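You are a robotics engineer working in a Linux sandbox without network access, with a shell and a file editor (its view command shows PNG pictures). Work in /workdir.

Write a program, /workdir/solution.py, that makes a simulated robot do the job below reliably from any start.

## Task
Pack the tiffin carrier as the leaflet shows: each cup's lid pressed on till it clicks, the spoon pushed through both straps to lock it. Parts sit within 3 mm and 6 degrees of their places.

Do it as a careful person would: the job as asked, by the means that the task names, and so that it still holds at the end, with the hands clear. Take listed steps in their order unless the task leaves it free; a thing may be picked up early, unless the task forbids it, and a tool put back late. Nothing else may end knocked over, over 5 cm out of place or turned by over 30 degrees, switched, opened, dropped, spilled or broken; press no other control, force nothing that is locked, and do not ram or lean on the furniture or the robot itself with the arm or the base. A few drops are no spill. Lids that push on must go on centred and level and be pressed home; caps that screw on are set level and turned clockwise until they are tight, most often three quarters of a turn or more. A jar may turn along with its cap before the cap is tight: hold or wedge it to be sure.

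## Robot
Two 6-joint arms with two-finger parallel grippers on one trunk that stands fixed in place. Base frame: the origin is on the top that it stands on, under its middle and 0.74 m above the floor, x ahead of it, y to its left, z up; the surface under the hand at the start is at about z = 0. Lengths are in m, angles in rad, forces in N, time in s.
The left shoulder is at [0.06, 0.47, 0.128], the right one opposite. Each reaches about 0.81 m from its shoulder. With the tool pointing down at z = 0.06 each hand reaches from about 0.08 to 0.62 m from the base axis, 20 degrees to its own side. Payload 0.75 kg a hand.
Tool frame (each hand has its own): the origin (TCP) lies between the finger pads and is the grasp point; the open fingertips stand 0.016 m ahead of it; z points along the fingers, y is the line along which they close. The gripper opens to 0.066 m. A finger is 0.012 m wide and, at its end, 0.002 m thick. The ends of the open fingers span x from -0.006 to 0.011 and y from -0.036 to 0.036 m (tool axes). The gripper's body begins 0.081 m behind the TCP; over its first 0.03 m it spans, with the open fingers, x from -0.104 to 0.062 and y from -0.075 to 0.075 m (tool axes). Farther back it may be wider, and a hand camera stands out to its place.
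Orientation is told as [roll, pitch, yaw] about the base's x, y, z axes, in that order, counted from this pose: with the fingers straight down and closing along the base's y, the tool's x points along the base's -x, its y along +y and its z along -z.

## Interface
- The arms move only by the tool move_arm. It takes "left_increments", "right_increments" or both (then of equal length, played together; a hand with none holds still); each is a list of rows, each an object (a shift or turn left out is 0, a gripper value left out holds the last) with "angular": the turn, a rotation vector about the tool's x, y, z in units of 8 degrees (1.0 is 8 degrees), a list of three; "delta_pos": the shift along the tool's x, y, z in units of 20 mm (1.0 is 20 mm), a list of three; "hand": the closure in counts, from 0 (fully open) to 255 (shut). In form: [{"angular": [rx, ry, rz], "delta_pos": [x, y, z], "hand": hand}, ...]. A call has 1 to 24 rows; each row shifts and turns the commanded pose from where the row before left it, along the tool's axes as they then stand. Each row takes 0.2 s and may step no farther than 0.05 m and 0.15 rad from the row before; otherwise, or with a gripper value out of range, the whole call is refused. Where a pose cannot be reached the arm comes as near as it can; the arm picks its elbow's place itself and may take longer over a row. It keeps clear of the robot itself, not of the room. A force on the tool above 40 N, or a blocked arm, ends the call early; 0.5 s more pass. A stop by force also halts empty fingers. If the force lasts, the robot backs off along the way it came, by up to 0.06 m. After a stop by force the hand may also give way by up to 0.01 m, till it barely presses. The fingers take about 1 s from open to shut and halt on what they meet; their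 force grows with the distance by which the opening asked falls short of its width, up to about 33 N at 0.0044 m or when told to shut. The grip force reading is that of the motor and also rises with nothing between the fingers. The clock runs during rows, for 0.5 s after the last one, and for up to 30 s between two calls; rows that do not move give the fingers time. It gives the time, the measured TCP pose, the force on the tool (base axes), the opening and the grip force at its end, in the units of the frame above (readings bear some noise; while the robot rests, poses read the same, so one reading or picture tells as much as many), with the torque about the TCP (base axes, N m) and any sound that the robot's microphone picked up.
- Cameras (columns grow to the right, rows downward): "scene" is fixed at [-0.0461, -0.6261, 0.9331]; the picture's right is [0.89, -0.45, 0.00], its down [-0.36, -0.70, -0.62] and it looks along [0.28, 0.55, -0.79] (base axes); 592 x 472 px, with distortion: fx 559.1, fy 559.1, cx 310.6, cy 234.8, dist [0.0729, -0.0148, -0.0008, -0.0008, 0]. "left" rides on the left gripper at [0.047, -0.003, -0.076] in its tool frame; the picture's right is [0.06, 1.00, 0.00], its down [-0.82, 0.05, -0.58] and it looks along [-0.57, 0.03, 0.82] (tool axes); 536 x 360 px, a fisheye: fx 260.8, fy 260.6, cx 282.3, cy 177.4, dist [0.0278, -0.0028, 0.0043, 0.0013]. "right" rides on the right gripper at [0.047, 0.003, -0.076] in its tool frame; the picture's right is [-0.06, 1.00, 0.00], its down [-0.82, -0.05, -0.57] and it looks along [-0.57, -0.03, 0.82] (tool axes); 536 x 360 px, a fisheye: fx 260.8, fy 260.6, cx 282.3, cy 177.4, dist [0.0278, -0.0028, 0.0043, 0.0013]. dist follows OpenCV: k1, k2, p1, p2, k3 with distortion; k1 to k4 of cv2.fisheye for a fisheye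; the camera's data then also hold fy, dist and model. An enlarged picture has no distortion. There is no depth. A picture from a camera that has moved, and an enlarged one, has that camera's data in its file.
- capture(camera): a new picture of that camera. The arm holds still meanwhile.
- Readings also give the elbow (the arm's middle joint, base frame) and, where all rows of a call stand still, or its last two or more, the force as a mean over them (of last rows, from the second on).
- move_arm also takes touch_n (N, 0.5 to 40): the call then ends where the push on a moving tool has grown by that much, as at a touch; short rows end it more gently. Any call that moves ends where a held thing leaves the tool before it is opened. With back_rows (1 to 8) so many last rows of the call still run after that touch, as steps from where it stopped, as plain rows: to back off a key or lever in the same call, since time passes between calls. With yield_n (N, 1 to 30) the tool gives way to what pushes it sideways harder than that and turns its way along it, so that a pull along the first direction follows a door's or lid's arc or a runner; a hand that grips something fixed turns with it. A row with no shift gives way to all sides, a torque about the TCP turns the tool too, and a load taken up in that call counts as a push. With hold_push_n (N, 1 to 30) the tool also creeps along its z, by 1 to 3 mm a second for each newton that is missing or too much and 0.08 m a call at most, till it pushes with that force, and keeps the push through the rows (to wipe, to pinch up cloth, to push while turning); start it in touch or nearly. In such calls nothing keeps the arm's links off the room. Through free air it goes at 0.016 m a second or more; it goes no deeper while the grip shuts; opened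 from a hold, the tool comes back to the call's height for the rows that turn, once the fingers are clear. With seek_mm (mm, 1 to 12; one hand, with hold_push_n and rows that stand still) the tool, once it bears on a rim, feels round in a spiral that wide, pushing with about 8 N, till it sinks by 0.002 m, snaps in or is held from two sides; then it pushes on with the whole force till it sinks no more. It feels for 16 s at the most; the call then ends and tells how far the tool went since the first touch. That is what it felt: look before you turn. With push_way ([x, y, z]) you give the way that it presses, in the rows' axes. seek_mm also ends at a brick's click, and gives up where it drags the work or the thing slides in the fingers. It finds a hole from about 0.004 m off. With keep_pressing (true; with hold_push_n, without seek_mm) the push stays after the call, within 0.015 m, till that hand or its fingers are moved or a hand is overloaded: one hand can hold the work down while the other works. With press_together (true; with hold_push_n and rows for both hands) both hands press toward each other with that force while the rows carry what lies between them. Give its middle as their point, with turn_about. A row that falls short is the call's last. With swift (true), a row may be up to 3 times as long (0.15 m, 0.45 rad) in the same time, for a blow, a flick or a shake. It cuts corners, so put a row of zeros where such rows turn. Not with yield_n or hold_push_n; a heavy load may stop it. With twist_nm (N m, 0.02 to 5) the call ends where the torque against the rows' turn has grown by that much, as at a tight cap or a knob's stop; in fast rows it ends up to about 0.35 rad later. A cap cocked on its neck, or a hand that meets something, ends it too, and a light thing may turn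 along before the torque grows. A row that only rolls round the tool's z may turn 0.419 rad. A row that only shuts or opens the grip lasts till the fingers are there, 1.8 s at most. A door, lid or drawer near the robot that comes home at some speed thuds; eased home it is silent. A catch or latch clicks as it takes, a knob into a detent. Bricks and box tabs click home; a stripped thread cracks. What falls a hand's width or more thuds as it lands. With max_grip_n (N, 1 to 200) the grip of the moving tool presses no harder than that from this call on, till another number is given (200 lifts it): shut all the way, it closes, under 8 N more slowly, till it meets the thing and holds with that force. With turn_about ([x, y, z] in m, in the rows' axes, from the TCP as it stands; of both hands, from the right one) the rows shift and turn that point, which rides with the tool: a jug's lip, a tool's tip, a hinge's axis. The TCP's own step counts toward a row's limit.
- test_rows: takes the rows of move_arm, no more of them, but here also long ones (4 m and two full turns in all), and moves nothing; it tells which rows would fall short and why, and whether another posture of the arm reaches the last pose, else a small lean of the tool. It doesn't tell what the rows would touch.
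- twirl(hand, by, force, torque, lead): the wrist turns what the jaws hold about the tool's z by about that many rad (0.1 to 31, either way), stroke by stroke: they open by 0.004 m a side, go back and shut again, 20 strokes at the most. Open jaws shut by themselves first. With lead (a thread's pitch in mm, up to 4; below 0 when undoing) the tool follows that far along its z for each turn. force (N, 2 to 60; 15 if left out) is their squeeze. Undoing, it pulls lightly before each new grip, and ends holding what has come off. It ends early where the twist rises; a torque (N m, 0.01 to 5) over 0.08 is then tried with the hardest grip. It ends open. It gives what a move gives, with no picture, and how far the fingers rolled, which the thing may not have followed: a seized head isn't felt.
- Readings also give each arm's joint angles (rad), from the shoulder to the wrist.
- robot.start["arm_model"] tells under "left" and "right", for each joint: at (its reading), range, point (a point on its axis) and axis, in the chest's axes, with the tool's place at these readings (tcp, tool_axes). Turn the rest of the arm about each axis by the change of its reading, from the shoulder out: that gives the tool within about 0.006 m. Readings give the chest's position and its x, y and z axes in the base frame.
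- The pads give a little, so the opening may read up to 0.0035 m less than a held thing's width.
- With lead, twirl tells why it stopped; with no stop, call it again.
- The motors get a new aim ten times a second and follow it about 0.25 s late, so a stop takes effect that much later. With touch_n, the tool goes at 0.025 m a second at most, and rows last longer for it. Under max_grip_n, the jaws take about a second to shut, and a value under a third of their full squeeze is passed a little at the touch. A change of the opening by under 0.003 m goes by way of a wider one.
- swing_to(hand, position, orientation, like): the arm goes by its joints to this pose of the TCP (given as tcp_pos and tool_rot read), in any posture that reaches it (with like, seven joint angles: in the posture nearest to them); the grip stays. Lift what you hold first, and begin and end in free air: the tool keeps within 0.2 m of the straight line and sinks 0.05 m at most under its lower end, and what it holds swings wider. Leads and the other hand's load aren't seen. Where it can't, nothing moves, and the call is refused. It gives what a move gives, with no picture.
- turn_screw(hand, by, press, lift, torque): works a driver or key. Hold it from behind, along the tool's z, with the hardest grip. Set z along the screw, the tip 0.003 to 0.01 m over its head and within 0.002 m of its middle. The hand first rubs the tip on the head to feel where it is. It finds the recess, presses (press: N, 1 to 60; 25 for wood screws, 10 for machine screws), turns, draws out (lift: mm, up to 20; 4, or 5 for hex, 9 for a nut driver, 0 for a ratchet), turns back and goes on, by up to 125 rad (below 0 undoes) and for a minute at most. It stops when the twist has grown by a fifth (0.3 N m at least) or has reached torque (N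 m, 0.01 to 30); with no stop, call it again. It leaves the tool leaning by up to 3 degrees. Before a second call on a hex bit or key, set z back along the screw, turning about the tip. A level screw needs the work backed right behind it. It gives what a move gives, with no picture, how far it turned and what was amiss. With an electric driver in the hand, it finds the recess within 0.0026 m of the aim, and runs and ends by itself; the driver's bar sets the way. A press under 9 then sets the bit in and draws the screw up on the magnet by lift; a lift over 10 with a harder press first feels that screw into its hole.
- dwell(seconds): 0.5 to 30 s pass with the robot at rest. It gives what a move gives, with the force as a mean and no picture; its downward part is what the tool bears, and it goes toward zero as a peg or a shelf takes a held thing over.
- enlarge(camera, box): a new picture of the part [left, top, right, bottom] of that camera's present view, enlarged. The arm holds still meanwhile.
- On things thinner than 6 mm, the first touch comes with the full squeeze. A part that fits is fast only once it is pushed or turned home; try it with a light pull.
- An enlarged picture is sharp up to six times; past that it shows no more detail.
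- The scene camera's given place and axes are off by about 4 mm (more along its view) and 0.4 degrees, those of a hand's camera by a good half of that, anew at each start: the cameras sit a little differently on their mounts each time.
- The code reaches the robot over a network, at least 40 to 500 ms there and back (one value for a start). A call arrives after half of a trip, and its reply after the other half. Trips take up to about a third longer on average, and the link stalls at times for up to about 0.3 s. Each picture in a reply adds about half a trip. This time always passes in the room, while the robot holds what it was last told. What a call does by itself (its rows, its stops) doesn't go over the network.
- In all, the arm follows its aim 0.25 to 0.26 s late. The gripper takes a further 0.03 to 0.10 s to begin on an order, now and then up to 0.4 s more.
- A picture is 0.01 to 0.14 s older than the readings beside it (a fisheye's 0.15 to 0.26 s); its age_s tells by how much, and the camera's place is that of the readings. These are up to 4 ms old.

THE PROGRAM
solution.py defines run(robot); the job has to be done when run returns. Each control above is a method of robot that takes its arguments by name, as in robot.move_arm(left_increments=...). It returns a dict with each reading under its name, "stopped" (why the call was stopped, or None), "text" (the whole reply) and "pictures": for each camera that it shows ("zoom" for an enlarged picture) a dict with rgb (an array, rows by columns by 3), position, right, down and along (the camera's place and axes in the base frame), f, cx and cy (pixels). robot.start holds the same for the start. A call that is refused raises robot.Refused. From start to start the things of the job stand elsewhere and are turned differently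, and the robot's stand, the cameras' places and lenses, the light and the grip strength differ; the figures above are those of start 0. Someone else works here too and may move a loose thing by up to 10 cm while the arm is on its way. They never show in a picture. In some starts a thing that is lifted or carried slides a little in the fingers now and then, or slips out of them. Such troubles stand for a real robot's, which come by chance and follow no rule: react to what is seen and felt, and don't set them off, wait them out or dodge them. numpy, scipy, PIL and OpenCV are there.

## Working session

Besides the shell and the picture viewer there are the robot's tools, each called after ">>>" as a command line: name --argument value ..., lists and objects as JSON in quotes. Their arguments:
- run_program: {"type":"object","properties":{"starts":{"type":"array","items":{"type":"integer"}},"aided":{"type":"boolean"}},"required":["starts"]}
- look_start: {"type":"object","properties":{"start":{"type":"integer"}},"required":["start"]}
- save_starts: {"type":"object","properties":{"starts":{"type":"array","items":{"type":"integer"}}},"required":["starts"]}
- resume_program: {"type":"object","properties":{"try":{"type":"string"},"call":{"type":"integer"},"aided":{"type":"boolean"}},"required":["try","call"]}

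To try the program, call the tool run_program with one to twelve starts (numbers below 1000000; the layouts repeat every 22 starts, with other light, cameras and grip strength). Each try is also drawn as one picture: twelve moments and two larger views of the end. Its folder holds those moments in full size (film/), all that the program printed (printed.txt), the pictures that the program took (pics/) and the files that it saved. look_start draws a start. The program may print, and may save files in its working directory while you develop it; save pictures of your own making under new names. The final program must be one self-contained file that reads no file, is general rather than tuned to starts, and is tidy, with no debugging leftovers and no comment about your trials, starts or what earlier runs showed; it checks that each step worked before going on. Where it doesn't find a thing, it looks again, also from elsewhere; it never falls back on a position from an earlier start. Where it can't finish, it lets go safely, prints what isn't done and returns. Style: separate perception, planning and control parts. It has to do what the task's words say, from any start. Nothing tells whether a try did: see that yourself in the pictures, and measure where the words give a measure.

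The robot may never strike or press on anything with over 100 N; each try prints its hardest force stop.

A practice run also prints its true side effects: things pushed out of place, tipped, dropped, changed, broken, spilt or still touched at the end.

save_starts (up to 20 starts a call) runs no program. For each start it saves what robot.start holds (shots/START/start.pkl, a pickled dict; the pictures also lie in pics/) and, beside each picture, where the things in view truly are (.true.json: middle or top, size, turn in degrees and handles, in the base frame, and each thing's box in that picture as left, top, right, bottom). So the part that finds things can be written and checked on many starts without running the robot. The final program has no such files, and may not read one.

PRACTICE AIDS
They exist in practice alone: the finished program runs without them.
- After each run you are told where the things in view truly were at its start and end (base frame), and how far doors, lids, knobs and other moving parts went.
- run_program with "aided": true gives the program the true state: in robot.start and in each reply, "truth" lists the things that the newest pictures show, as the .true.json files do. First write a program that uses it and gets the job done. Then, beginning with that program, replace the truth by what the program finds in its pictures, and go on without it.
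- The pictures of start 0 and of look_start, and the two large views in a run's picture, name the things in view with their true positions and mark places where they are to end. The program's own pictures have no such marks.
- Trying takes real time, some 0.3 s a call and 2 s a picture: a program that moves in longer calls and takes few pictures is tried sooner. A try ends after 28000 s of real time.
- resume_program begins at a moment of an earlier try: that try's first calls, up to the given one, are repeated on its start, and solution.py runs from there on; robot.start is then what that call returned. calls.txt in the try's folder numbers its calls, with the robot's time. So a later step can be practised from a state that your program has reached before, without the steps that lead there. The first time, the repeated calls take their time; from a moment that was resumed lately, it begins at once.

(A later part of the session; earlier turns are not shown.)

```bash
cd /workdir && ls runs | tail -20 && wc -l src/* && cat src/60_planning.py
```

```text
017_start65
017_start66
018_start70
018_start75
018_start79
018_start80
018_start83
018_start85
019_start80
019_start85
020_start80
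020_start85
021_start67
021_start68
021_start71
021_start72
021_start73
021_start80
021_start82
021_start84
   140 src/00_head.py
   203 src/10_shapes.py
   160 src/20_robot.py
   269 src/30_vision.py
   283 src/40_world.py
   154 src/50_finder.py
   118 src/55_tracker.py
   398 src/60_planning.py
   131 src/70_control.py
   302 src/80_job.py
  2158 total
# ======================================================================================
# Planning: grasps and seats
# ======================================================================================

FRAME_FLOOR, TIER_PITCH, TIER_FLOOR, LID_SEAT, STRAP_TOP, CUP_RADIUS = 5, 56, 6, 27, 203.3, 32.9
CUP_BEARINGS = 90 * DEG, 210 * DEG, 330 * DEG
HOVER = 70 * MM
FINE, FAIR = (1.2, 2.5), (2.2, 4)


class Grasp:
    """The tool's pose in a part's axes, the part's width there, and the openings to take it and let it go."""

    def __init__(self, tool, width, opening, release, cost=0):
        self.tool, self.width, self.opening, self.release, self.cost = tool, width, opening, release, cost

    @property
    def force(self):
        """Fingers that close at a slant squeeze gently, lest the part flips."""
        return 10 if abs(self.tool[2, 1]) > np.sin(14.5 * DEG) else FULL_SQUEEZE


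def lookout(thing, tool):
    """From where the hand looks at a thing before it takes it there; a tier's lugs have to show."""
    return pose(HOVER * np.r_[-tool[:2, 2], 1]) @ tool @ pose([50 * MM * (thing.kind in TIERS), 0, 0])


def pinch(point, bearing, lean, roll):
    """The tool pose that closes along the bearing, its pads reaching down to the point."""
    rot = rot_z((bearing - 90) * DEG) @ rot_x(roll * DEG) @ rot_y(lean * DEG) @ TOOL_DOWN
    pad = np.multiply(point, MM) + UP * PAD_RADIUS * (abs(rot[2, 0]) + abs(rot[2, 2]))
    return pose(pad - rot @ PAD, rot)


def both_ways(*angles):
    return [0] + [side * angle for angle in angles for side in (-1, 1)]


def grasps_for(thing):
    """Leaning costs something, and so does a poor view of the part from the hand's camera."""
    def family(point, bearings, leans, sizes, cost=0, roll=0):
        return [Grasp(pinch(point, bearing, lean, roll), *np.multiply(sizes, MM), cost + abs(lean) / 15)
                for bearing in bearings for lean in leans]

    steep = np.array(both_ways(15, 28, 38, 45, 50, 54))
    back, forth = steep[steep <= 0], steep[steep > 0]
    if thing.kind == "lid":
        options = family((0, 0, 9.8), [0], steep, (12.4, 30, 20))
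    elif thing.kind in ROUND:
        options = (family((26, 0, 23.5), [0, 180], [0, -12, -24], (2.8, 16, 8))
                   + family((26, 0, 23.5), [0, 180], [12, 24], (2.8, 16, 8), 1)
                   + family((0, 0, 17), [0], back, (53.5, 66, 66), 0.3)
                   + family((0, 0, 17), [0], forth, (53.5, 66, 66), 2))
    elif thing.kind == "cover":
        options = [grasp for roll in both_ways(14)
                   for grasp in family((0, 0, 37.5), [0], steep[:9], (8.1, 30, 24), abs(roll) / 5, roll)]
    elif thing.kind == "spoon":
        neck, sizes = (62, 0, -8), (13, 32, 28)
        options = [grasp for roll in both_ways(7, 12, 15, 17, 18.5, 20)
                   for bearing, leans, cost in ((-90, back, 0), (-90, forth, 8), (90, steep, 8))
                   for grasp in family(neck, [bearing], leans, sizes, cost + (roll / 5) ** 2, roll)]
    else:
        floor = 46 if thing.kind == "rice tier" else 39
        options = [grasp for angle in both_ways(15, 30) for grasp in
                   family(rot_z(angle * DEG) @ [0, 62.7, floor], [90 + angle, angle - 90],
                          both_ways(12, 24), (3.3, 18, 10), abs(angle) / 15)]
    return sorted(options, key=lambda grasp: grasp.cost)


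def symmetries(thing):
    count = 24 if thing.kind in ROUND else 1 if thing.kind == "spoon" else 2
    return [pose(rot=rot_z(2 * np.pi * k / count)) for k in range(count)]


class Seat:
    """Where a part goes, on a base or on the table (None).

    Its way holds the part's poses from its place back to free air; the robot looks at each
    of these stations, and has an aim for how near it comes (mm, across and along the way).
    If it snags, it feels for the opening along the tight direction. The part is pressed on
    with the forces in turn and has to end within the play. A part that clicks onto its base
    then goes on to another seat, and takes the base along.
    """

    def __init__(self, base, place, stations, axis=UP, forces=(2,), play=(4, 4), tight=0 * UP, then=None):
        self.base, self.forces, self.play, self.then = base, forces, np.multiply(play, MM), then
        self.way = [place @ pose(np.multiply(offset, MM if np.ndim(offset) else axis * MM)) for offset in stations]
        self.aims, self.tight = list(stations.values()), tight

    def pose(self, station=0):
        return base_of(self.base) @ self.way[station]

    def poses(self):
        return [self.pose(station) for station in range(len(self.way))]

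    def direction(self):
        return unit(self.pose(1)[:3, 3] - self.pose()[:3, 3])

    def nearest_turn(self, thing):
        """The turn that leaves the thing looking the same and best lines its axes up with the seat."""
        angle = yaw_of(inverse(thing.pose()) @ self.pose())
        step = 2 * np.pi / len(symmetries(thing))
        return pose(rot=rot_z(angle if thing.kind in ROUND else step * round(angle / step)))

    def miss(self, thing, station=0):
        return deviation(thing.pose() @ self.nearest_turn(thing), self.pose(station), thing.shape.skin,
                         self.direction())

    def station_of(self, thing):
        """The station at which the thing is, or None if it is off the way."""
        misses = np.array([self.miss(thing, station) for station in range(len(self.way))])
        station = int(norm(misses).argmin())
        return station if (misses[station] < [8 * MM, 35 * MM]).all() else None

    def holds(self, thing):
        centred = deviation(thing.pose(), self.pose(), [0 * UP], self.direction())[0] < 2.2 * MM
        return thing.bearer is self.base and not self.then and centred and (self.miss(thing) < self.play).all()


def tier_seat(frame, level):
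    """A tier slips in between the straps from the side; then its lugs go down over their tips."""
    height = FRAME_FLOOR + level * TIER_PITCH
    top = STRAP_TOP - height
    between = [top - depth for depth in (125, 67, 48, 35) if top - depth > 14]
    stations = {0: FINE, **dict.fromkeys([7, *between, top - 24, (0, 28, top - 20), (0, 28, top + 10)], FAIR)}
    return Seat(frame, pose(UP * height * MM), stations, forces=(3,))


def cover_seat(frame):
    stations = {0: FAIR, 7: FAIR, 16: FAIR, 27: FINE, 40: FAIR}
    return Seat(frame, pose(UP * (FRAME_FLOOR + 3 * TIER_PITCH) * MM), stations, forces=(3,), tight=AHEAD)


def cup_place(bearing):
    return pose(rot_z(bearing) @ [CUP_RADIUS, 0, TIER_FLOOR] * MM)


def cup_seat(dish, bearing):
    return Seat(dish, cup_place(bearing), {0: FINE, 6: FINE, 20: FAIR, 37: FAIR, 68: FAIR})


def lid_seat(cup, dish, bearing):
    """Once the lid is on, the cup is set right by it."""
    closed = Seat(dish, raised(cup_place(bearing), LID_SEAT * MM), {0: FINE, 5: FINE, 37: FAIR, 68: FAIR})
    return Seat(cup, pose(UP * LID_SEAT * MM), {0: (2.2, 4.5), 8: FINE, 20: FAIR, 40: FAIR},
                forces=(4, 7, 11, 15), then=closed)


def spoon_seat(frame, side):
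    """The blade passes the middle of the first slot and dips a little toward the cover."""
    line = pose(rot=rot_z(side)) @ pose([67.5 * MM, 0, 184.7 * MM], rot_y(-0.6 * DEG))
    guided = 3, 4
    stations = {0: (3.5, 0.9), 8: guided, 20: guided, 30: FAIR, 45: FAIR, 90: guided, 135: guided, 153: guided,
                163: FINE, 185: FAIR}
    return Seat(frame, line @ pose([-39.2 * MM, 0, 0]), stations, axis=AHEAD, forces=(), play=(7, 2.2),
                tight=UP)


def table_seat(thing, x, y, yaw):
    lying = pose(UP * 7.5 * MM, rot_y(-1.35 * DEG)) if thing.kind == "spoon" else pose()
    return Seat(None, pose([x, y, 0], rot_z(yaw)) @ lying, {0: (4, 4), 8: (4, 4), 45: (4, 4)})


# ======================================================================================
# Planning: clearance, transfers and paths
# ======================================================================================

Transfer = namedtuple("Transfer", "cost limb grasp turn seat")
TOO_COSTLY, RELAY_COST = 36, 3
FREE_AIR, SAFE_HEIGHT, MOST_TILT = 0.02, 0.31, 8 * DEG


def gap_between(movers, obstacles, limit):
    """The least distance between two lists of placed shapes, or the limit if that is less."""
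    centres = np.array([carry(place, shape.centre) for shape, place in obstacles])
    radii = np.array([shape.radius for shape, _ in obstacles])
    for shape, place in movers:
        for k in np.flatnonzero(norm(centres - carry(place, shape.centre)) < radii + shape.radius + limit):
            other, where = obstacles[k]
            relative = inverse(where) @ place
            limit = other.gap_to(carry(relative, shape.skin), limit)
            limit = shape.gap_to(carry(inverse(relative), other.skin), limit)
            if limit <= 0:
                return 0
    return limit


def height_of(movers):
    return min((shape.skin @ place[2, :3]).min() + place[2, 3] for shape, place in movers)


def digging(tool, opening):
    """How far the fingers would reach into the table."""
    return max(0, -height_of(fingers_at(tool, opening)))


def gap_to_base(limb, palm):
    """The robot by itself keeps the palm well clear of the arm's base."""
    return gap_between([palm], [limb.base()], 80 * MM) - 40 * MM


def strain(joints):
    """What a posture costs: more near the joints' limits and with the arm stretched."""
    room = np.minimum(joints - JOINT_LOW, JOINT_HIGH - joints).min()
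    if room < 0.03 or joints[2] < 0.48 or joints[4] < 0.2:
        return np.inf
    return (2 * max(0, 1 - room / 0.25) ** 2 + 8 * max(0, 1.15 - joints[2]) ** 2
            + 4 * max(0, 0.6 - joints[4]) + 0.04 * joints[5] ** 2)


def straight(limb, start, goal, step=4 * MM):
    """The joint path on which the tool goes straight from one pose to another."""
    delta = difference(goal, start)
    count = int(max(norm(delta[:3]) / step, norm(delta[3:]) / 0.05)) + 1
    return [limb.solve(nudged(start, delta * (k + 1) / count)) for k in range(count)]


class Planner:
    """Chooses arms, grasps, spots and paths in the world as it is known."""

    def __init__(self, world):
        self.world = world

    def obstacles(self, mover):
        things = [(thing.shape, thing.pose()) for thing in self.world.things if not thing.goes_with(mover)]
        return self.world.fixtures() + things

    def overhang(self, points):
        """How far points lie beyond the part of the table on which the job's things were seen."""
        planes = self.world.ground.equations
        return max(0, (points[:, :2] @ planes[:, :2].T + planes[:, 2]).max())

    def crowding(self, limb, tools, opening, obstacles):
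        """What it costs that the arm passes near things at these poses."""
        gap = 15 * MM
        for tool in tools:
            upper, fore, palm, *fingers = limb.shapes(limb.solve(tool), opening)
            gap = min(height_of([fore, palm]), gap_between([fore, palm], obstacles, 2 * gap)) / 2
            gap = gap_between([upper, *fingers], obstacles, min(gap, gap_to_base(limb, palm)))
            if gap < 1.2 * MM:
                return np.inf
        return (9 * MM / gap - 0.6 + 0.5 * digging(tools[0], opening) / MM
                + 12 * self.overhang(carry(tools[0], PALM.skin[::12])))

    def stances(self, thing, places, taking):
        """A function of limb and grasp: the cost and the thing's turn that suit these places best."""
        obstacles, turns = self.obstacles(thing), symmetries(thing)

        @lru_cache(maxsize=None)
        def stance(limb, grasp):
            ways = [[place @ turn @ grasp.tool for place in places] for turn in turns]
            if taking:
                ways = [[tool, raised(tool, 25 * MM), lookout(thing, tool)] for tool, *_ in ways]
            strains = [max(strain(limb.true_joints(tool) - limb.errors[:6]) for tool in (way[0], way[-1]))
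                       for way in ways]
            best = TOO_COSTLY, None
            for k in np.argsort(strains):
                if strains[k] < best[0] - 0.2:
                    opening = grasp.opening if taking else grasp.release
                    cost = strains[k] + self.crowding(limb, ways[k], opening, obstacles)
                    best = (cost, turns[k]) if cost < best[0] else best
            return best
        return stance

    def cheapest(self, grasps, taking, putting, seat, bound):
        best = Transfer(bound, None, None, None, seat)
        for grasp, limb in itertools.product(grasps, self.world.limbs.values()):
            if grasp.cost < best.cost and grasp.cost + taking(limb, grasp)[0] < best.cost:
                cost = grasp.cost + taking(limb, grasp)[0] + putting(limb, grasp)[0]
                if cost < best.cost:
                    best = Transfer(cost, limb, grasp, taking(limb, grasp)[1], seat)
        return best

    def transfer(self, thing, seat):
        """The best way to bring a thing to a seat, or else to a spot from which that is easier."""
        grasps = grasps_for(thing)
        taking = self.stances(thing, [thing.pose()], True)
        putting = self.stances(thing, seat.poses(), False)
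        best = self.cheapest(grasps, taking, putting, seat, TOO_COSTLY)
        for spot in self.spots(thing)[:8 if thing.kind in ROUND else 60] if best.cost > RELAY_COST + 3 else []:
            resting = self.stances(thing, spot.poses(), True)
            first = self.cheapest(grasps, taking, resting, spot, best.cost - RELAY_COST)
            second = self.cheapest(grasps, resting, putting, seat, best.cost - RELAY_COST - first.cost)
            if first.limb and second.limb:
                best = first._replace(cost=first.cost + second.cost + RELAY_COST)
        if best.limb is None:
            raise Unfinished(f"no arm can bring the {thing.kind} to its place")
        return best

    def effort(self, thing, seat):
        """What it costs to put a thing on a seat, if it can be taken in any way."""
        putting = self.stances(thing, seat.poses(), False)
        return self.cheapest(grasps_for(thing), lambda *_: (0, None), putting, seat, TOO_COSTLY).cost

    def turn_for(self, thing, grasp, seat):
        """The turn at which a thing best goes to a seat as it sits in the hand, or None."""
        actual = Grasp(inverse(thing.local), grasp.width, grasp.opening, grasp.release)
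        return self.stances(thing, seat.poses(), False)(thing.bearer, actual)[1]

    def has_room(self, thing, grasp, seat):
        """Whether the hand can go all the way to a seat with the thing turned as it is."""
        limb, tools = thing.bearer, [place @ inverse(thing.local) for place in seat.poses()]
        return np.isfinite(sum(strain(limb.solve(tool)) for tool in tools)
                           + self.crowding(limb, tools, grasp.release, self.obstacles(thing)))

    def spots(self, thing):
        """Seats on free parts of the table; roomy ones near to both arms come first."""
        obstacles, options = self.obstacles(thing), []
        yaws = np.arange(0, 2 * np.pi / len(symmetries(thing)) - DEG, 30 * DEG)
        for x, y, yaw in itertools.product(np.arange(0.1, 0.56, 0.04), np.arange(-0.32, 0.6, 0.04), yaws):
            seat = table_seat(thing, x, y, yaw)
            if self.overhang(carry(seat.pose(), thing.shape.skin[::6])) == 0:
                gap = gap_between([(thing.shape, seat.pose())], obstacles, 3 * FREE_AIR)
                if gap > FREE_AIR:
                    reach = max(norm(limb.shoulder[:2, 3] - [x, y]) for limb in self.world.limbs.values())
                    options.append((reach - 2 * gap, seat))
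        return [seat for _, seat in sorted(options, key=lambda option: option[0])]

    def gauge(self, limb, opening=None):
        """A function of the joints: the gap between the limb with its load and all else."""
        others = [link for other in self.world.limbs.values() if other is not limb for link in other.shapes()]
        obstacles = self.obstacles(limb) + others
        carried = [(t.shape, inverse(limb.pose()) @ t.pose()) for t in self.world.things if t.goes_with(limb)]

        def gap(joints, floor=0):
            links = limb.shapes(joints, opening)
            load = [(shape, links[2][1] @ local) for shape, local in carried]
            least = min(height_of(links[1:] + load) - floor, gap_to_base(limb, links[2]),
                        gap_between(links[2:3] + load, links[:1], 2 * FREE_AIR))
            return min(gap_between(links[1:] + load, obstacles, least), 3 * gap_between(links[:1], obstacles, 0.01))
        return gap

    def rise(self, limb):
        """How far the tool has to go straight up to be in free air, or as free as it can get."""
        gap, gaps = self.gauge(limb), []
        for height in np.arange(13) * FREE_AIR:
            joints = limb.solve(raised(limb.pose(), height))
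            if gaps and (gaps[-1] > 1.1 * FREE_AIR or np.isinf(strain(joints))):
                break
            gaps.append(gap(joints))
        return np.argmax(gaps) * FREE_AIR

    def descent(self, limb):
        """How far the tool can go straight down until it or its load meets something."""
        gap = self.gauge(limb)
        return next((depth for depth in np.arange(0, 0.4, 2 * MM)
                     if gap(limb.solve(raised(limb.pose(), -depth))) <= 0), 0)

    def route(self, limb, goal, lowest):
        """Joint paths up and across to where a straight way leads on to the goal; a load stays upright."""
        held, gap = self.world.held_by(limb), self.gauge(limb)
        if self.overhang(np.array([limb.pose()[:3, 3], goal[:3, 3]])) > 0.08:
            lowest = SAFE_HEIGHT

        def upright(joints):
            if held is None or held.kind in ("lid", "spoon"):
                return joints
            place = limb.pose(joints) @ held.local
            excess = 1 - MOST_TILT / max(MOST_TILT, tilt_of(place))
            return limb.solve(nudged(place, excess * difference(levelled(place), place)) @ inverse(held.local))

        def via(tool, height, radius):
            """The tool drawn up and in as far as that is easy; for the rest the whole arm tips back."""
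            outward = (tool[:3, 3] - limb.shoulder[:3, 3]) * [1, 1, 0]
            shift = UP * max(0, max(lowest, height) - tool[2, 3]) - unit(outward) * max(0, norm(outward) - radius)
            for share in np.linspace(1, 0, 11):
                joints = limb.solve(pose(share * shift) @ tool)
                if strain(joints) < 4:
                    break
            return joints - np.eye(6)[1] * min(0.5, (1 - share) * shift[2] / norm(outward))

        def across(first, last):
            length = norm(limb.pose(last)[:3, 3] - limb.pose(first)[:3, 3])
            count = int(abs(last - first).max() / 0.05 + length / 0.025)
            return [upright(first + (last - first) * (k + 1) / (count + 1)) for k in range(count)] + [last]

        needs = [min(FREE_AIR, 0.7 * gap(end)) for end in (limb.joints, limb.solve(goal))]
        best = -0.6 * FREE_AIR, None
        for radius, height in itertools.product((1, 0.5, 0.4, 0.28), (0.1, 0.15, 0.2, 0.25, 0.28, 0.31, 0.34)):
            first, last = via(limb.pose(), height, radius), via(goal, height, radius)
            legs = [straight(limb, limb.pose(), limb.pose(first), 0.015), across(first, last),
                    straight(limb, limb.pose(last), goal, 0.015)]
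            path = np.concatenate(legs)
            if (path < JOINT_LOW).any() or (path > JOINT_HIGH).any() or abs(np.diff(path, axis=0)).max() > 0.6:
                continue
            spare = 0
            for leg, need, floor in ((legs[1], FREE_AIR, 55 * MM), (legs[0], needs[0], 0), (legs[2], needs[1], 0)):
                for joints in leg:
                    if spare > best[0] and need > 0:
                        spare = min(spare, (gap(joints, floor) / need - 1) * FREE_AIR)
            best = (spare, legs[:2]) if spare > best[0] else best
            if spare == 0:
                break
        if best[1] is None:
            raise Setback("there is no free way for the arm")
        return best[1]
```

```bash
cd /workdir && cat src/70_control.py
```

```text
# ======================================================================================
# Control
# ======================================================================================

FAST, STEADY, SLOW = 0.17, 0.06, 0.03


class Arm:
    """Drives a limb. A joint rests off its command by its droop and trails it by its friction."""

    FRICTION = np.array([[3, 9, 8, 2.5, 4.5, 2.5], [0, 1.8, 0, 0, 0, 0]]) * 1e-3
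    DROOP = np.array([[0, 3.5, 0, 0, 1.5, 0], [0, 3, 1.7, 8, 4, 0]]) * 1e-3
    COMPLIANCE = np.array([7, 4.2, 2, 25, 12, 60]) * 1e-3

    def __init__(self, robot, world, limb):
        self.robot, self.world, self.limb = robot, world, limb
        self.aim = limb.reckoned(limb.joints)
        self.trims = {way: np.zeros(6) for way in (-1, 1)}
        self.reply, self.clicked = robot.start, False

    def call(self, control, **arguments):
        try:
            self.reply = control(**arguments)
        except self.robot.Refused as refusal:
            raise Setback(f"a move was refused: {refusal}") from refusal
        self.clicked |= any(sound in str(self.reply.get("heard")) for sound in ("snap", "click"))
        for limb in self.world.limbs.values():
            before = limb.joints
            limb.read(self.reply)
            self.world.unsettle(limb, 0.002 * np.sqrt(abs(limb.joints - before)))
        if self.reply["stopped"]:
            self.aim = self.limb.reckoned(self.limb.joints)
            raise Setback(f"the arm stopped: {self.reply['stopped']}")

    def play(self, rows, opening, **options):
        if opening is not None:
            rows[0]["hand"] = int(round(255 * (1 - opening / FULL_OPENING)))
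        for chunk in np.array_split(rows, -(-len(rows) // 24)):
            self.call(self.robot.move_arm, **{self.limb.name + "_increments": list(chunk)}, **options)

    def command(self, joints, ways, push=0 * UP):
        """The joint command that holds these readings, each joint moving one way or resting."""
        held = self.world.held_by(self.limb)
        forces = [(2, PAD, -push)] + ([(2, held.local[:3, 3], -UP * WEIGHTS[held.kind])] if held else [])
        load = gravity_torques(joints)
        trim = (self.trims[1] * (1 + ways) + self.trims[-1] * (1 - ways)) / 2
        return (joints + trim + ways * (self.FRICTION[0] + self.FRICTION[1] * abs(load))
                - self.DROOP[0] - self.DROOP[1] * load - self.COMPLIANCE * joint_torques(joints, forces))

    def send(self, commands, opening=None):
        """Plays joint commands as rows; the robot keeps its last aim between calls."""
        rows = []
        for goal in map(self.limb.reckoned, commands):
            start, delta = self.aim, difference(goal, self.aim)
            count = int(max(norm(delta[:3]) / 0.048, norm(delta[3:]) / 0.145)) + 1
            for k in range(count):
                aim = nudged(start, delta * (k + 1) / count)
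                step = inverse(self.aim) @ aim
                rows.append({"delta_pos": (step[:3, 3] / 0.02).tolist(),
                             "angular": (vector_of(step[:3, :3]) / (8 * DEG)).tolist()})
                self.aim = aim
        self.play(rows, opening)

    def regain_aim(self):
        """Sets the robot's aim anew, as it shifts it by itself near its body; a straight elbow is bent up."""
        name, joints = self.limb.name, self.limb.joints
        posture = list(self.reply[name + "_joint angles"])
        if posture[3] < 0.33:
            joints = joints + (1.1 - joints[2]) * np.array([0, -0.75, 1, 0, -0.25, 0])
            posture[1::2] = joints[[1, 2, 4]].tolist()
        aim = self.limb.reckoned(self.command(joints, 0))
        angles = Rotation.from_matrix(aim[:3, :3] @ TOOL_DOWN).as_euler("xyz")
        with suppress(Setback):
            self.call(self.robot.swing_to, hand=name, position=aim[:3, 3].tolist(),
                      orientation=angles.tolist(), like=posture)
            self.aim = aim

    def paced(self, path, speed):
        """One joint vector for each row of a path, starting and ending softly."""
        tools = [self.limb.reckoned(joints) for joints in path]
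        deltas = np.array([difference(b, a) for a, b in zip(tools, tools[1:])])
        effort = np.cumsum(np.r_[0, np.maximum(norm(deltas[:, :3]), 0.3 * norm(deltas[:, 3:])) + 1e-9])
        count = int(effort[-1] / (0.2 * speed) + min(2, effort[-1] / 0.01)) + 1
        rates = np.minimum(2.5, np.minimum(np.arange(count), np.arange(count)[::-1]) + 1)
        marks = np.cumsum(rates) / rates.sum() * effort[-1]
        return list(np.array([np.interp(marks, effort, column) for column in np.transpose(path)]).T)

    def follow(self, legs, speed, free=True, opening=None):
        """Follows joint paths, leading each joint by its friction; in free air it learns the lead."""
        commands, last = [], self.limb.joints
        for path in legs:
            rows = self.paced([last] + path, speed)
            moves = np.ptp([last] + rows, axis=0) > 0.0012
            for joints in rows:
                ways, last = np.sign(joints - last) * moves, joints
                commands.append(self.command(joints, ways))
        self.send(commands + commands[-1:] + [self.command(last, 0)], opening)
        if free and abs(last - self.limb.joints).max() > 0.025:
            self.regain_aim()
        elif free:
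            for way, trim in self.trims.items():
                trim += 0.3 * (ways == way) * np.clip(last - self.limb.joints, -0.008, 0.008)
                trim.clip(-0.015, 0.015, out=trim)

    def slide(self, goal, speed=STEADY, free=True, opening=None):
        path = straight(self.limb, self.limb.pose(), goal)
        if abs(np.diff([self.limb.joints] + path, axis=0)).max() > 0.6:
            raise Setback("the arm cannot go straight there")
        self.follow([path], speed, free, opening)

    def settle(self, goal, points, tolerance, direction=UP, free=True):
        """Tries until these points of the tool are within the tolerance (mm, across and along)."""
        for _ in range(5):
            if (deviation(self.limb.pose(), goal, points, direction) < np.multiply(tolerance, MM)).all():
                break
            self.slide(goal, SLOW, free)

    def press(self, goal, push):
        """Aims at the goal while the fingertips push with this force."""
        joints = self.limb.solve(goal)
        ways = np.clip((self.limb.solve(pose(unit(push) * MM) @ goal) - joints) / 0.001, -1, 1)
        start = joints_for(inverse(self.limb.shoulder) @ self.aim)
        self.send(np.linspace(start, self.command(joints, ways, push), 4)[1:])

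    def relax(self):
        self.send([self.command(self.limb.joints, 0)])

    def grip(self, opening, force=FULL_SQUEEZE):
        self.play([{}], opening, max_grip_n=force)
```

```bash
cd /workdir && cat src/80_job.py
```

```text
# ======================================================================================
# The job: handling one thing
# ======================================================================================

FINGERTIPS = np.array([PAD + [0, 0.01, 0], PAD - [0, 0.01, 0]])


def view(x, y, yaw, lean=0):
    return pose([x, y, SAFE_HEIGHT], rot_z(yaw * DEG) @ rot_y(lean * DEG) @ TOOL_DOWN)


RESTS = {"left": view(0.30, 0.47, 35), "right": view(0.06, -0.88, -90)}
VIEWS = [("left", RESTS["left"]), ("right", view(0.36, -0.33, 35, 10)), ("right", view(0.28, -0.42, 0, 15)),
         ("left", view(0.24, 0.27, -105, 10)), ("left", view(0.36, 0.25, -20)), ("left", view(0.25, 0.45, 115, 10))]


class Handler:
    """Takes things and puts them down, looking before and after each step."""

    def __init__(self, robot):
        self.world = World(robot.start)
        self.eyes, self.planner = Eyes(robot, self.world), Planner(self.world)
        self.tracker = Tracker(self.eyes)
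        self.arms = {limb: Arm(robot, self.world, limb) for limb in self.world.limbs.values()}
        self.limb, self.grasp = self.world.limbs["left"], None

    @property
    def arm(self):
        return self.arms[self.limb]

    def lift(self, limb):
        rise = self.planner.rise(limb)
        if rise:
            self.arms[limb].slide(raised(limb.pose(), rise))

    def approach(self, limb, goal, lowest=0):
        """Takes the tool through free air to where a straight way leads on to the goal."""
        self.lift(limb)
        self.arms[limb].regain_aim()
        self.arms[limb].follow(self.planner.route(limb, goal, lowest), FAST)

    def park(self, *limbs):
        for limb in limbs:
            if deviation(limb.pose(), RESTS[limb.name], PALM.skin).max() > 0.04:
                self.approach(limb, RESTS[limb.name], SAFE_HEIGHT)

    def survey(self, wanted, least=0):
        """Looks over the table from ever more places, until the wanted things are found."""
        world = self.world
        self.park(self.limb, *self.arms)
        self.tracker.take_stock(self.eyes.overview())
        for count, (opening, (name, goal)) in enumerate(itertools.product((FULL_OPENING, 5 * MM), VIEWS)):
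            limb = world.limbs[name]
            if count >= least and not set(wanted) & set(world.missing):
                break
            with suppress(Setback):
                self.approach(limb, goal, SAFE_HEIGHT)
                if not world.held_by(limb) and abs(limb.opening - opening) > 3 * MM:
                    self.arms[limb].grip(opening)
                self.tracker.take_stock(self.eyes.calibrate(limb))
            if name == "left" and goal is not RESTS[name] and set(wanted) & set(world.missing):
                self.tracker.take_stock(self.eyes.overview())

    def seek(self, thing):
        """Looks for a missing thing near where it was, and then all over the table."""
        eyes, world = self.eyes, self.world
        if thing in world.things:
            Search(eyes, eyes.hand_picture(self.limb)).run()
        if thing in world.things and thing in world.missing:
            Search(eyes, eyes.scene_picture(thing, margin=0.14)).run()
        if thing in world.missing:
            self.survey([thing])
        if thing in world.missing:
            raise Unfinished(f"the {thing.kind} is nowhere to be seen")

    def take(self, thing, transfer):
        def above(height):
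            tool = thing.pose() @ grasp.tool
            return raised(tool, digging(tool, grasp.width)) @ pose(height * unit(tool[2, :3] * [1, 0, 1]))

        self.park(*(limb for limb in self.arms if limb is not transfer.limb))
        limb, grasp = self.limb, self.grasp = transfer.limb, transfer.grasp
        arm, eyes, tracker = self.arm, self.eyes, self.tracker
        thing.turn(transfer.turn)
        hover = lookout(thing, above(0))
        self.approach(limb, hover)
        if norm(difference(limb.pose(), hover)[:3]) > 25 * MM:
            tracker.check_frame(eyes.scene_picture(tracker.frame, margin=0.08))
            arm.slide(hover, FAST / 2)
        if self.planner.gauge(limb, FULL_OPENING)(limb.joints) > FREE_AIR / 2:
            arm.grip(FULL_OPENING)
        picture = eyes.calibrate(limb)
        tracker.recognise(picture, thing)
        tracker.review(picture, hover, thing)
        if deviation(lookout(thing, above(0)), hover, FINGERTIPS).max() > 15 * MM:
            raise Setback("it has been moved")
        if thing.kind in TIERS:
            tracker.check_lugs(picture, thing)
        arm.slide(above(27 * MM), opening=grasp.opening)
        tracker.recognise(eyes.hand_picture(limb), thing)
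        arm.settle(above(25 * MM), FINGERTIPS, (2.5, 6))
        arm.slide(above(3 * MM))
        arm.settle(above(0), FINGERTIPS, (1, 1.5))
        if digging(raised(above(0), -MM), grasp.width):
            arm.press(above(0), -2 * UP)
        arm.grip(0, grasp.force)
        if not max(0.45 * grasp.width, grasp.width - 5 * MM) < limb.opening < grasp.width + 3 * MM:
            arm.grip(grasp.opening)
            self.world.loosen(thing, TIPPED if thing.kind == "spoon" else NUDGED)
            raise Setback("the fingers missed it")
        self.world.hand_over(thing, limb)
        self.world.loosen(thing, slip_of(thing) + spread(1, 1, 1, 1))

    def check_hold(self, thing, seat):
        """A thing that has twisted in the fingers may only go back to the table."""
        if self.limb.opening < 0.6 * MM:
            self.world.lose(thing)
            raise Setback("it has slipped out of the fingers")
        if seat.base and self.limb.opening < 0.45 * self.grasp.width:
            raise Setback("it has twisted in the fingers")

    def deliver(self, thing, seat):
        """Carries what is held to a seat and presses it on; unless it has to click, it is let go there."""
        station = seat.station_of(thing)
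        if station in (None, len(seat.way) - 1):
            self.lift(self.limb)
            self.check_hold(thing, seat)
            self.eyes.measure([self.eyes.hand_picture(self.limb)], thing, slip_of(thing), 9 * slip_of(thing))
            turn, station = self.planner.turn_for(thing, self.grasp, seat), len(seat.way) - 1
            if turn is None:
                raise Setback("it cannot be put there as it sits in the hand")
            thing.turn(inverse(turn))
            self.approach(self.limb, seat.pose(station) @ inverse(thing.local))
            if thing.kind in TIERS:
                picture = self.eyes.scene_picture(thing)
                if self.eyes.measure([picture], thing, slip_of(thing)):
                    self.tracker.check_lugs(picture, thing)
        else:
            thing.turn(seat.nearest_turn(thing))
        self.arm.clicked = False
        self.lead_in(thing, seat, station)
        self.press_on(thing, seat)
        if seat.then:
            self.world.loosen(seat.base, SLID)
            self.world.pin(thing, seat.pose(), spread(0.2, 0.4, 0.5, 50), seat.base)
            self.world.hand_over(seat.base, thing)
        else:
            self.let_go(thing, seat)

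    def lead_in(self, thing, seat, station):
        """Leads what is held from station to station; where it snags or slides, it goes back by one."""
        def goal():
            return seat.pose(station) @ pose(seat.tight * shift * MM) @ inverse(thing.local)

        limb, arm, planned = self.limb, self.arm, thing.local
        shift, shifts, advanced = 0, itertools.cycle((1.2, -1.2, 0, 2.4, -2.4, 0)), False
        try:
            for _ in range(len(seat.way) + 12):
                if seat.then and arm.clicked:
                    return
                self.check_hold(thing, seat)
                seen = self.tracker.watch(limb, thing, seat) or seat.base is None
                turned = tilt_of(inverse(planned) @ thing.local) > MOST_TILT
                if turned and not self.planner.has_room(thing, self.grasp, seat):
                    raise Setback("it has turned in the fingers")
                if seen and (seat.miss(thing, station) < 4.5 * MM).all():
                    arm.settle(goal(), carry(thing.local, thing.shape.skin), seat.aims[station],
                               seat.direction(), free=station > 0)
                    if station == 0:
                        return
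                    station, advanced = station - 1, True
                elif advanced:
                    station, advanced, shift = station + 1, False, next(shifts)
                else:
                    station = min(station + 1, len(seat.way) - 1)
                arm.slide(goal(), 1.5 * SLOW, free=station > 0)
            raise Setback("it does not go in")
        except Setback:
            self.back_out(seat, station)
            raise

    def back_out(self, seat, station):
        """Goes back along the seat's way without turning the hand."""
        tool, (here, *places) = self.limb.pose(), seat.poses()[station:]
        for place in places:
            self.arm.slide(pose(place[:3, 3] - here[:3, 3]) @ tool, 1.5 * SLOW)

    def press_on(self, thing, seat):
        arm, goal = self.arm, seat.pose() @ inverse(thing.local)
        for force in seat.forces:
            arm.press(goal, -UP * force)
            if arm.clicked:
                break
        if seat.then and not arm.clicked:
            arm.slide(seat.pose(2) @ inverse(thing.local))
            self.world.loosen(seat.base, SLID)
            raise Setback("it did not click")
        if seat.forces:
            arm.relax()

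    def let_go(self, thing, seat):
        self.world.hand_over(thing, seat.base)
        self.arm.grip(self.grasp.release)
        self.arm.slide(raised(self.limb.pose(), 45 * MM))
        self.tracker.see_off(self.limb, thing, seat)

    def spot_for(self, thing):
        """A free spot on the table for a thing as it sits in the hand, or None."""
        spots = self.planner.spots(thing)
        return next((spot for spot in spots if self.planner.turn_for(thing, self.grasp, spot) is not None), None)

    def fill(self, seat, thing):
        """Brings a thing to its seat; after a setback it goes on from how things then stand."""
        spot, setbacks = None, 0
        for _ in range(18):
            seat = seat.then if seat.then and seat.base.bearer is thing else seat
            try:
                if self.tracker.frame in self.world.missing:
                    self.seek(self.tracker.frame)
                elif thing in self.world.missing:
                    self.seek(thing)
                elif thing.bearer is self.limb:
                    if setbacks:
                        self.arm.grip(0, self.grasp.force)
                    self.deliver(thing, (self.spot_for(thing) if setbacks > 2 else spot) or seat)
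                elif seat.holds(thing):
                    return
                else:
                    transfer = self.planner.transfer(thing, seat)
                    self.take(thing, transfer)
                    spot, setbacks = None if transfer.seat is seat else transfer.seat, 0
            except Setback as setback:
                print(f"{thing.kind}: {setback}")
                setbacks += 1
        raise Unfinished(f"the {thing.kind} could not be brought to its place")

    def withdraw(self):
        """Sets down what is still held, on a free spot if possible, and takes both hands away."""
        for attempt in range(4):
            with suppress(Setback):
                thing = self.world.held_by(self.limb)
                spot = thing and attempt < 2 and self.spot_for(thing)
                if spot:
                    self.deliver(thing, spot)
                elif thing:
                    self.arm.slide(raised(self.limb.pose(), -self.planner.descent(self.limb)))
                    self.world.hand_over(thing, None)
                    self.arm.grip(self.grasp.release)
                self.park(self.limb, *self.arms)


# ======================================================================================
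# The job: the leaflet's steps
# ======================================================================================

class Packer:
    """Packs the carrier from the bottom up."""

    def __init__(self, handler):
        self.handler, self.world, self.frame = handler, handler.world, handler.tracker.frame
        self.to_do = ["rice tier", "empty tier", *["pickle cup"] * 3, *["lid"] * 3,
                      "empty tier", *["chutney cup"] * 3, *["lid"] * 3, "cover", "spoon"]

    def pick(self, kind):
        if not self.world.loose(kind):
            self.handler.seek(next(thing for thing in self.world.missing if thing.kind == kind))
        return min(self.world.loose(kind), key=lambda thing: distance(thing, self.frame.pose()))

    def put_next(self, seat):
        thing = self.pick(self.to_do[0])
        self.handler.fill(seat, thing)
        self.to_do.pop(0)
        return thing

    def lock_side(self):
        """The frame looks the same from both ends; the spoon's bowl goes where the arms reach better."""
        spoon = self.pick("spoon")
        return min((0, np.pi), key=lambda side: self.handler.planner.effort(spoon, spoon_seat(self.frame, side)))

    def pack(self):
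        self.handler.survey(list(self.world.missing), least=2)
        self.pick("frame")
        self.put_next(tier_seat(self.frame, 0))
        side = self.lock_side()
        bearings = np.add(CUP_BEARINGS, side)
        for level in (1, 2):
            dish = self.put_next(tier_seat(self.frame, level))
            cups = [self.put_next(cup_seat(dish, bearing)) for bearing in bearings]
            for cup, bearing in zip(cups, bearings):
                self.put_next(lid_seat(cup, dish, bearing))
        self.put_next(cover_seat(self.frame))
        self.put_next(spoon_seat(self.frame, side))


def run(robot):
    handler = Handler(robot)
    packer = Packer(handler)
    try:
        packer.pack()
    except (Setback, Unfinished) as reason:
        print(f"Not finished: {reason}. Not packed: {', '.join(packer.to_do)}.")
    handler.withdraw()
```

```bash
cd /workdir && cat src/20_robot.py && grep -n "rack\|RACK" src/*.py
```

```text
# ======================================================================================
# Models: the robot
#
# Joint vectors hold waist, shoulder, elbow, forearm roll, wrist pitch and wrist roll,
# with the right arm's signs for both arms.
# ======================================================================================

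UPPER_ARM, UPPER_ARM_BEND, FOREARM, HAND_LENGTH = 0.3059, 0.1961, 0.3, 0.1998
JOINT_LOW = np.array([-3.05, -1.81, 0.035, -3.05, -1.83, -3.05])
JOINT_HIGH = np.array([3.05, 1.22, 3.10, 3.05, 2.19, 3.05])
TOOL_DOWN = np.diag([-1.0, 1.0, -1.0])
PAD, PAD_RADIUS = np.array([3.1, 0, 11]) * MM, 5 * MM
FULL_OPENING, FULL_SQUEEZE = 66 * MM, 200


def finger(side):
    """A finger, in tool axes but with y counted from its pad."""
    def slab(*sections, drawn):
        return Hull([(x, side * y, z) for z, xs, ys in sections for x in xs for y in ys], drawn)
    return Shape(slab((16, (-1.9, 8.1), (0, 1.7)), (-34, (-17.8, 18.8), (4, 21.1)), drawn=True),
                 slab((-31, (-20, 19), (4, 23)), (-47, (-25, 30), (5, 26)),
                      (-62, (-28, 30), (6, 26)), (-77, (-20, 22), (6, 26)), drawn=False))


FINGERS = {side: finger(side) for side in (-1, 1)}
PALM = Shape(box((-24, 27), (-76, 76), (-110, -76)), box((20, 62), (-13, 13), (-97, -71)),
             box((-116, -30), (-26, 26), (-142, -94)), box((-42, 30), (-32, 32), (-225, -85)))
UPPER_ARM_SHAPE = Shape(box((-15, 15), (-23, 23), (100, 320)), box((-22, 85), (-45, 45), (265, 330)))
FOREARM_SHAPE = Shape(box((-28, 28), (-40, 40), (-25, 325)))
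ARM_BASE = Shape(Tube(0, 48, 0, 150), Tube(0, 70, 0, 80), Tube(0, 108, 0, 14),
                 box((-200, 0), (-50, 50), (0, 50)))
HEAD_POLE = Shape(Tube(0, 52, 0, 45), Tube(0, 42, 0, 90), box((-180, -140), (-20, 20), (560, 715)),
                  Hull([(x + u, v, z) for u, v in ring(20) for x, z in ((5, 90), (-158, 565))]),
                  Hull([(x, y, z) for x, z in ((-155, 680), (-130, 708), (-92, 676), (-116, 648))
                        for y in (-38, 86)]))


def fingers_at(tool, opening):
    return [(shape, tool @ pose([0, side * opening / 2, 0])) for side, shape in FINGERS.items()]


def link_poses(joints):
    """Upper arm, forearm and tool, seen from the shoulder."""
    upper = rot_z(joints[0]) @ rot_y(joints[1])
    fore = upper @ rot_y(joints[2])
    tool = fore @ rot_z(joints[3]) @ rot_y(joints[4]) @ rot_z(joints[5])
    elbow = upper @ rot_y(UPPER_ARM_BEND)[:, 2] * UPPER_ARM
    tcp = elbow + fore[:, 2] * FOREARM + tool[:, 2] * HAND_LENGTH
    return pose(rot=upper), pose(elbow, fore), pose(tcp, tool)


def joints_for(tool):
    """The elbow-up joints for a tool pose seen from the shoulder; stretched if too far."""
    wrist = tool[:3, 3] - tool[:3, 2] * HAND_LENGTH
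    waist = np.arctan2(wrist[1], wrist[0])
    cosine = (wrist @ wrist - UPPER_ARM ** 2 - FOREARM ** 2) / (2 * UPPER_ARM * FOREARM)
    bend = np.arccos(np.clip(cosine, -1, 1))
    lean = (np.arctan2(norm(wrist[:2]), wrist[2])
            - np.arctan2(FOREARM * np.sin(bend), UPPER_ARM + FOREARM * np.cos(bend)))
    m = (rot_z(waist) @ rot_y(lean + bend)).T @ tool[:3, :3]
    return np.array([waist, lean - UPPER_ARM_BEND, bend + UPPER_ARM_BEND,
                     np.arctan2(m[1, 2], m[0, 2]), np.arccos(np.clip(m[2, 2], -1, 1)),
                     np.arctan2(m[2, 1], -m[2, 0])])


def joint_torques(joints, forces):
    """The torques from forces that act on the given links (0 to 2) at the given points."""
    upper, fore, tool = link_poses(joints)
    wrist = carry(fore, UP * FOREARM)
    axes = np.array([UP, upper[:3, 1], upper[:3, 1], fore[:3, 2],
                     fore[:3, :3] @ rot_z(joints[3])[:, 1], tool[:3, 2]])
    origins = np.array([0 * UP, 0 * UP, fore[:3, 3], wrist, wrist, wrist])
    torques = np.zeros(6)
    for link, point, force in forces:
        count = (2, 3, 6)[link]
        arms = carry((upper, fore, tool)[link], point) - origins
        torques[:count] += (np.cross(arms, force) * axes).sum(axis=1)[:count]
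    return torques


def gravity_torques(joints):
    return joint_torques(joints, [(0, [0.03, 0, 0.15], -7.8 * UP), (1, [0, 0, 0.15], -7.4 * UP),
                                  (2, [0, 0, -0.12], -7.4 * UP)])


class Limb:
    """An arm as the program knows it: its readings and the errors found in them.

    The errors are joint offsets, the joints' sag under gravity and the shoulder's delta.
    """

    DOUBT = np.diag(np.square([0.03] * 6 + [1e-6, 0.002, 0.003, 0.015, 0.015, 1e-6]
                              + [0.005] * 3 + [0.01] * 3))

    def __init__(self, name, start):
        self.name = name
        self.shoulder = pose(np.add(start["chest position"], start["arm_model"][name]["point"][1]))
        self.errors = np.zeros(len(self.DOUBT))
        self.read(start)

    def read(self, reply):
        roll, pitch, yaw = reply[self.name + "_tool_rot"]
        rot = rot_z(yaw) @ rot_y(pitch) @ rot_x(roll) @ TOOL_DOWN
        self.read_pose(pose(reply[self.name + "_tcp_pos"], rot))
        self.opening = reply[self.name + "_grip_width"]

    def read_pose(self, tool):
        self.joints = joints_for(inverse(self.shoulder) @ tool)

    def reckoned(self, joints):
        """The tool pose that the robot itself reckons from these readings."""
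        return self.shoulder @ link_poses(joints)[2]

    def slack(self, joints):
        return self.errors[:6] + self.errors[6:12] * cached_gravity(tuple(joints.round(2)))

    def links(self, joints=None):
        joints = self.joints if joints is None else joints
        shoulder = nudged(self.shoulder, self.errors[12:])
        return [shoulder @ link for link in link_poses(joints + self.slack(joints))]

    def pose(self, joints=None):
        """Where the tool truly is at these readings."""
        return self.links(joints)[2]

    def true_joints(self, tool):
        return joints_for(inverse(nudged(self.shoulder, self.errors[12:])) @ tool)

    def solve(self, tool):
        """The readings at which the tool truly has this pose, if it is within reach."""
        true = self.true_joints(tool)
        return true - self.slack(true - self.slack(true))

    def shapes(self, joints=None, opening=None):
        """Upper arm, forearm, palm and the two fingers, with their poses."""
        upper, fore, tool = self.links(joints)
        return [(UPPER_ARM_SHAPE, upper), (FOREARM_SHAPE, fore), (PALM, tool),
                *fingers_at(tool, self.opening if opening is None else opening)]

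    def base(self):
        return ARM_BASE, levelled(self.shoulder, 0)

    def correct(self, change):
        self.errors = self.errors + change

    def sensitivity(self):
        """How the delta of the tool's pose depends on the errors."""
        errors, reference, columns = self.errors, self.pose(), []
        for change in np.eye(len(errors)) * 1e-5:
            self.errors = errors + change
            columns.append(difference(self.pose(), reference) / 1e-5)
        self.errors = errors
        return np.array(columns).T


@lru_cache(maxsize=4096)
def cached_gravity(joints):
    return gravity_torques(np.array(joints))


src/10_shapes.py:174:def rack():
src/10_shapes.py:192:    "rack": rack(),
src/10_shapes.py:199:       "cover": 1, "spoon": 1, "leaflet": 1, "rack": 1}
src/50_finder.py:11:        "chutney cup": [32], "lid": [8.8], "cover": [9], "spoon": [0], "leaflet": [0, 260], "rack": [39, 190]}
src/50_finder.py:13:              "rack": np.arange(-40, 40, 1.5) * DEG}
src/50_finder.py:151:        score = quality - (0.43 if kind == "rack" else 0.55) - 0.2 * (1 - share)
src/55_tracker.py:2:# Perception: keeping track of things that may have moved
src/55_tracker.py:24:class Tracker:
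src/80_job.py:23:        self.tracker = Tracker(self.eyes)
src/80_job.py:51:        self.tracker.take_stock(self.eyes.overview())
src/80_job.py:60:                self.tracker.take_stock(self.eyes.calibrate(limb))
src/80_job.py:62:                self.tracker.take_stock(self.eyes.overview())
src/80_job.py:83:        arm, eyes, tracker = self.arm, self.eyes, self.tracker
src/80_job.py:88:            tracker.check_frame(eyes.scene_picture(tracker.frame, margin=0.08))
src/80_job.py:93:        tracker.recognise(picture, thing)
src/80_job.py:94:        tracker.review(picture, hover, thing)
src/80_job.py:98:            tracker.check_lugs(picture, thing)
src/80_job.py:100:        tracker.recognise(eyes.hand_picture(limb), thing)
src/80_job.py:137:                    self.tracker.check_lugs(picture, thing)
src/80_job.py:162:                seen = self.tracker.watch(limb, thing, seat) or seat.base is None
src/80_job.py:205:        self.tracker.see_off(self.limb, thing, seat)
src/80_job.py:218:                if self.tracker.frame in self.world.missing:
src/80_job.py:219:                    self.seek(self.tracker.frame)
src/80_job.py:260:        self.handler, self.world, self.frame = handler, handler.world, handler.tracker.frame
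```

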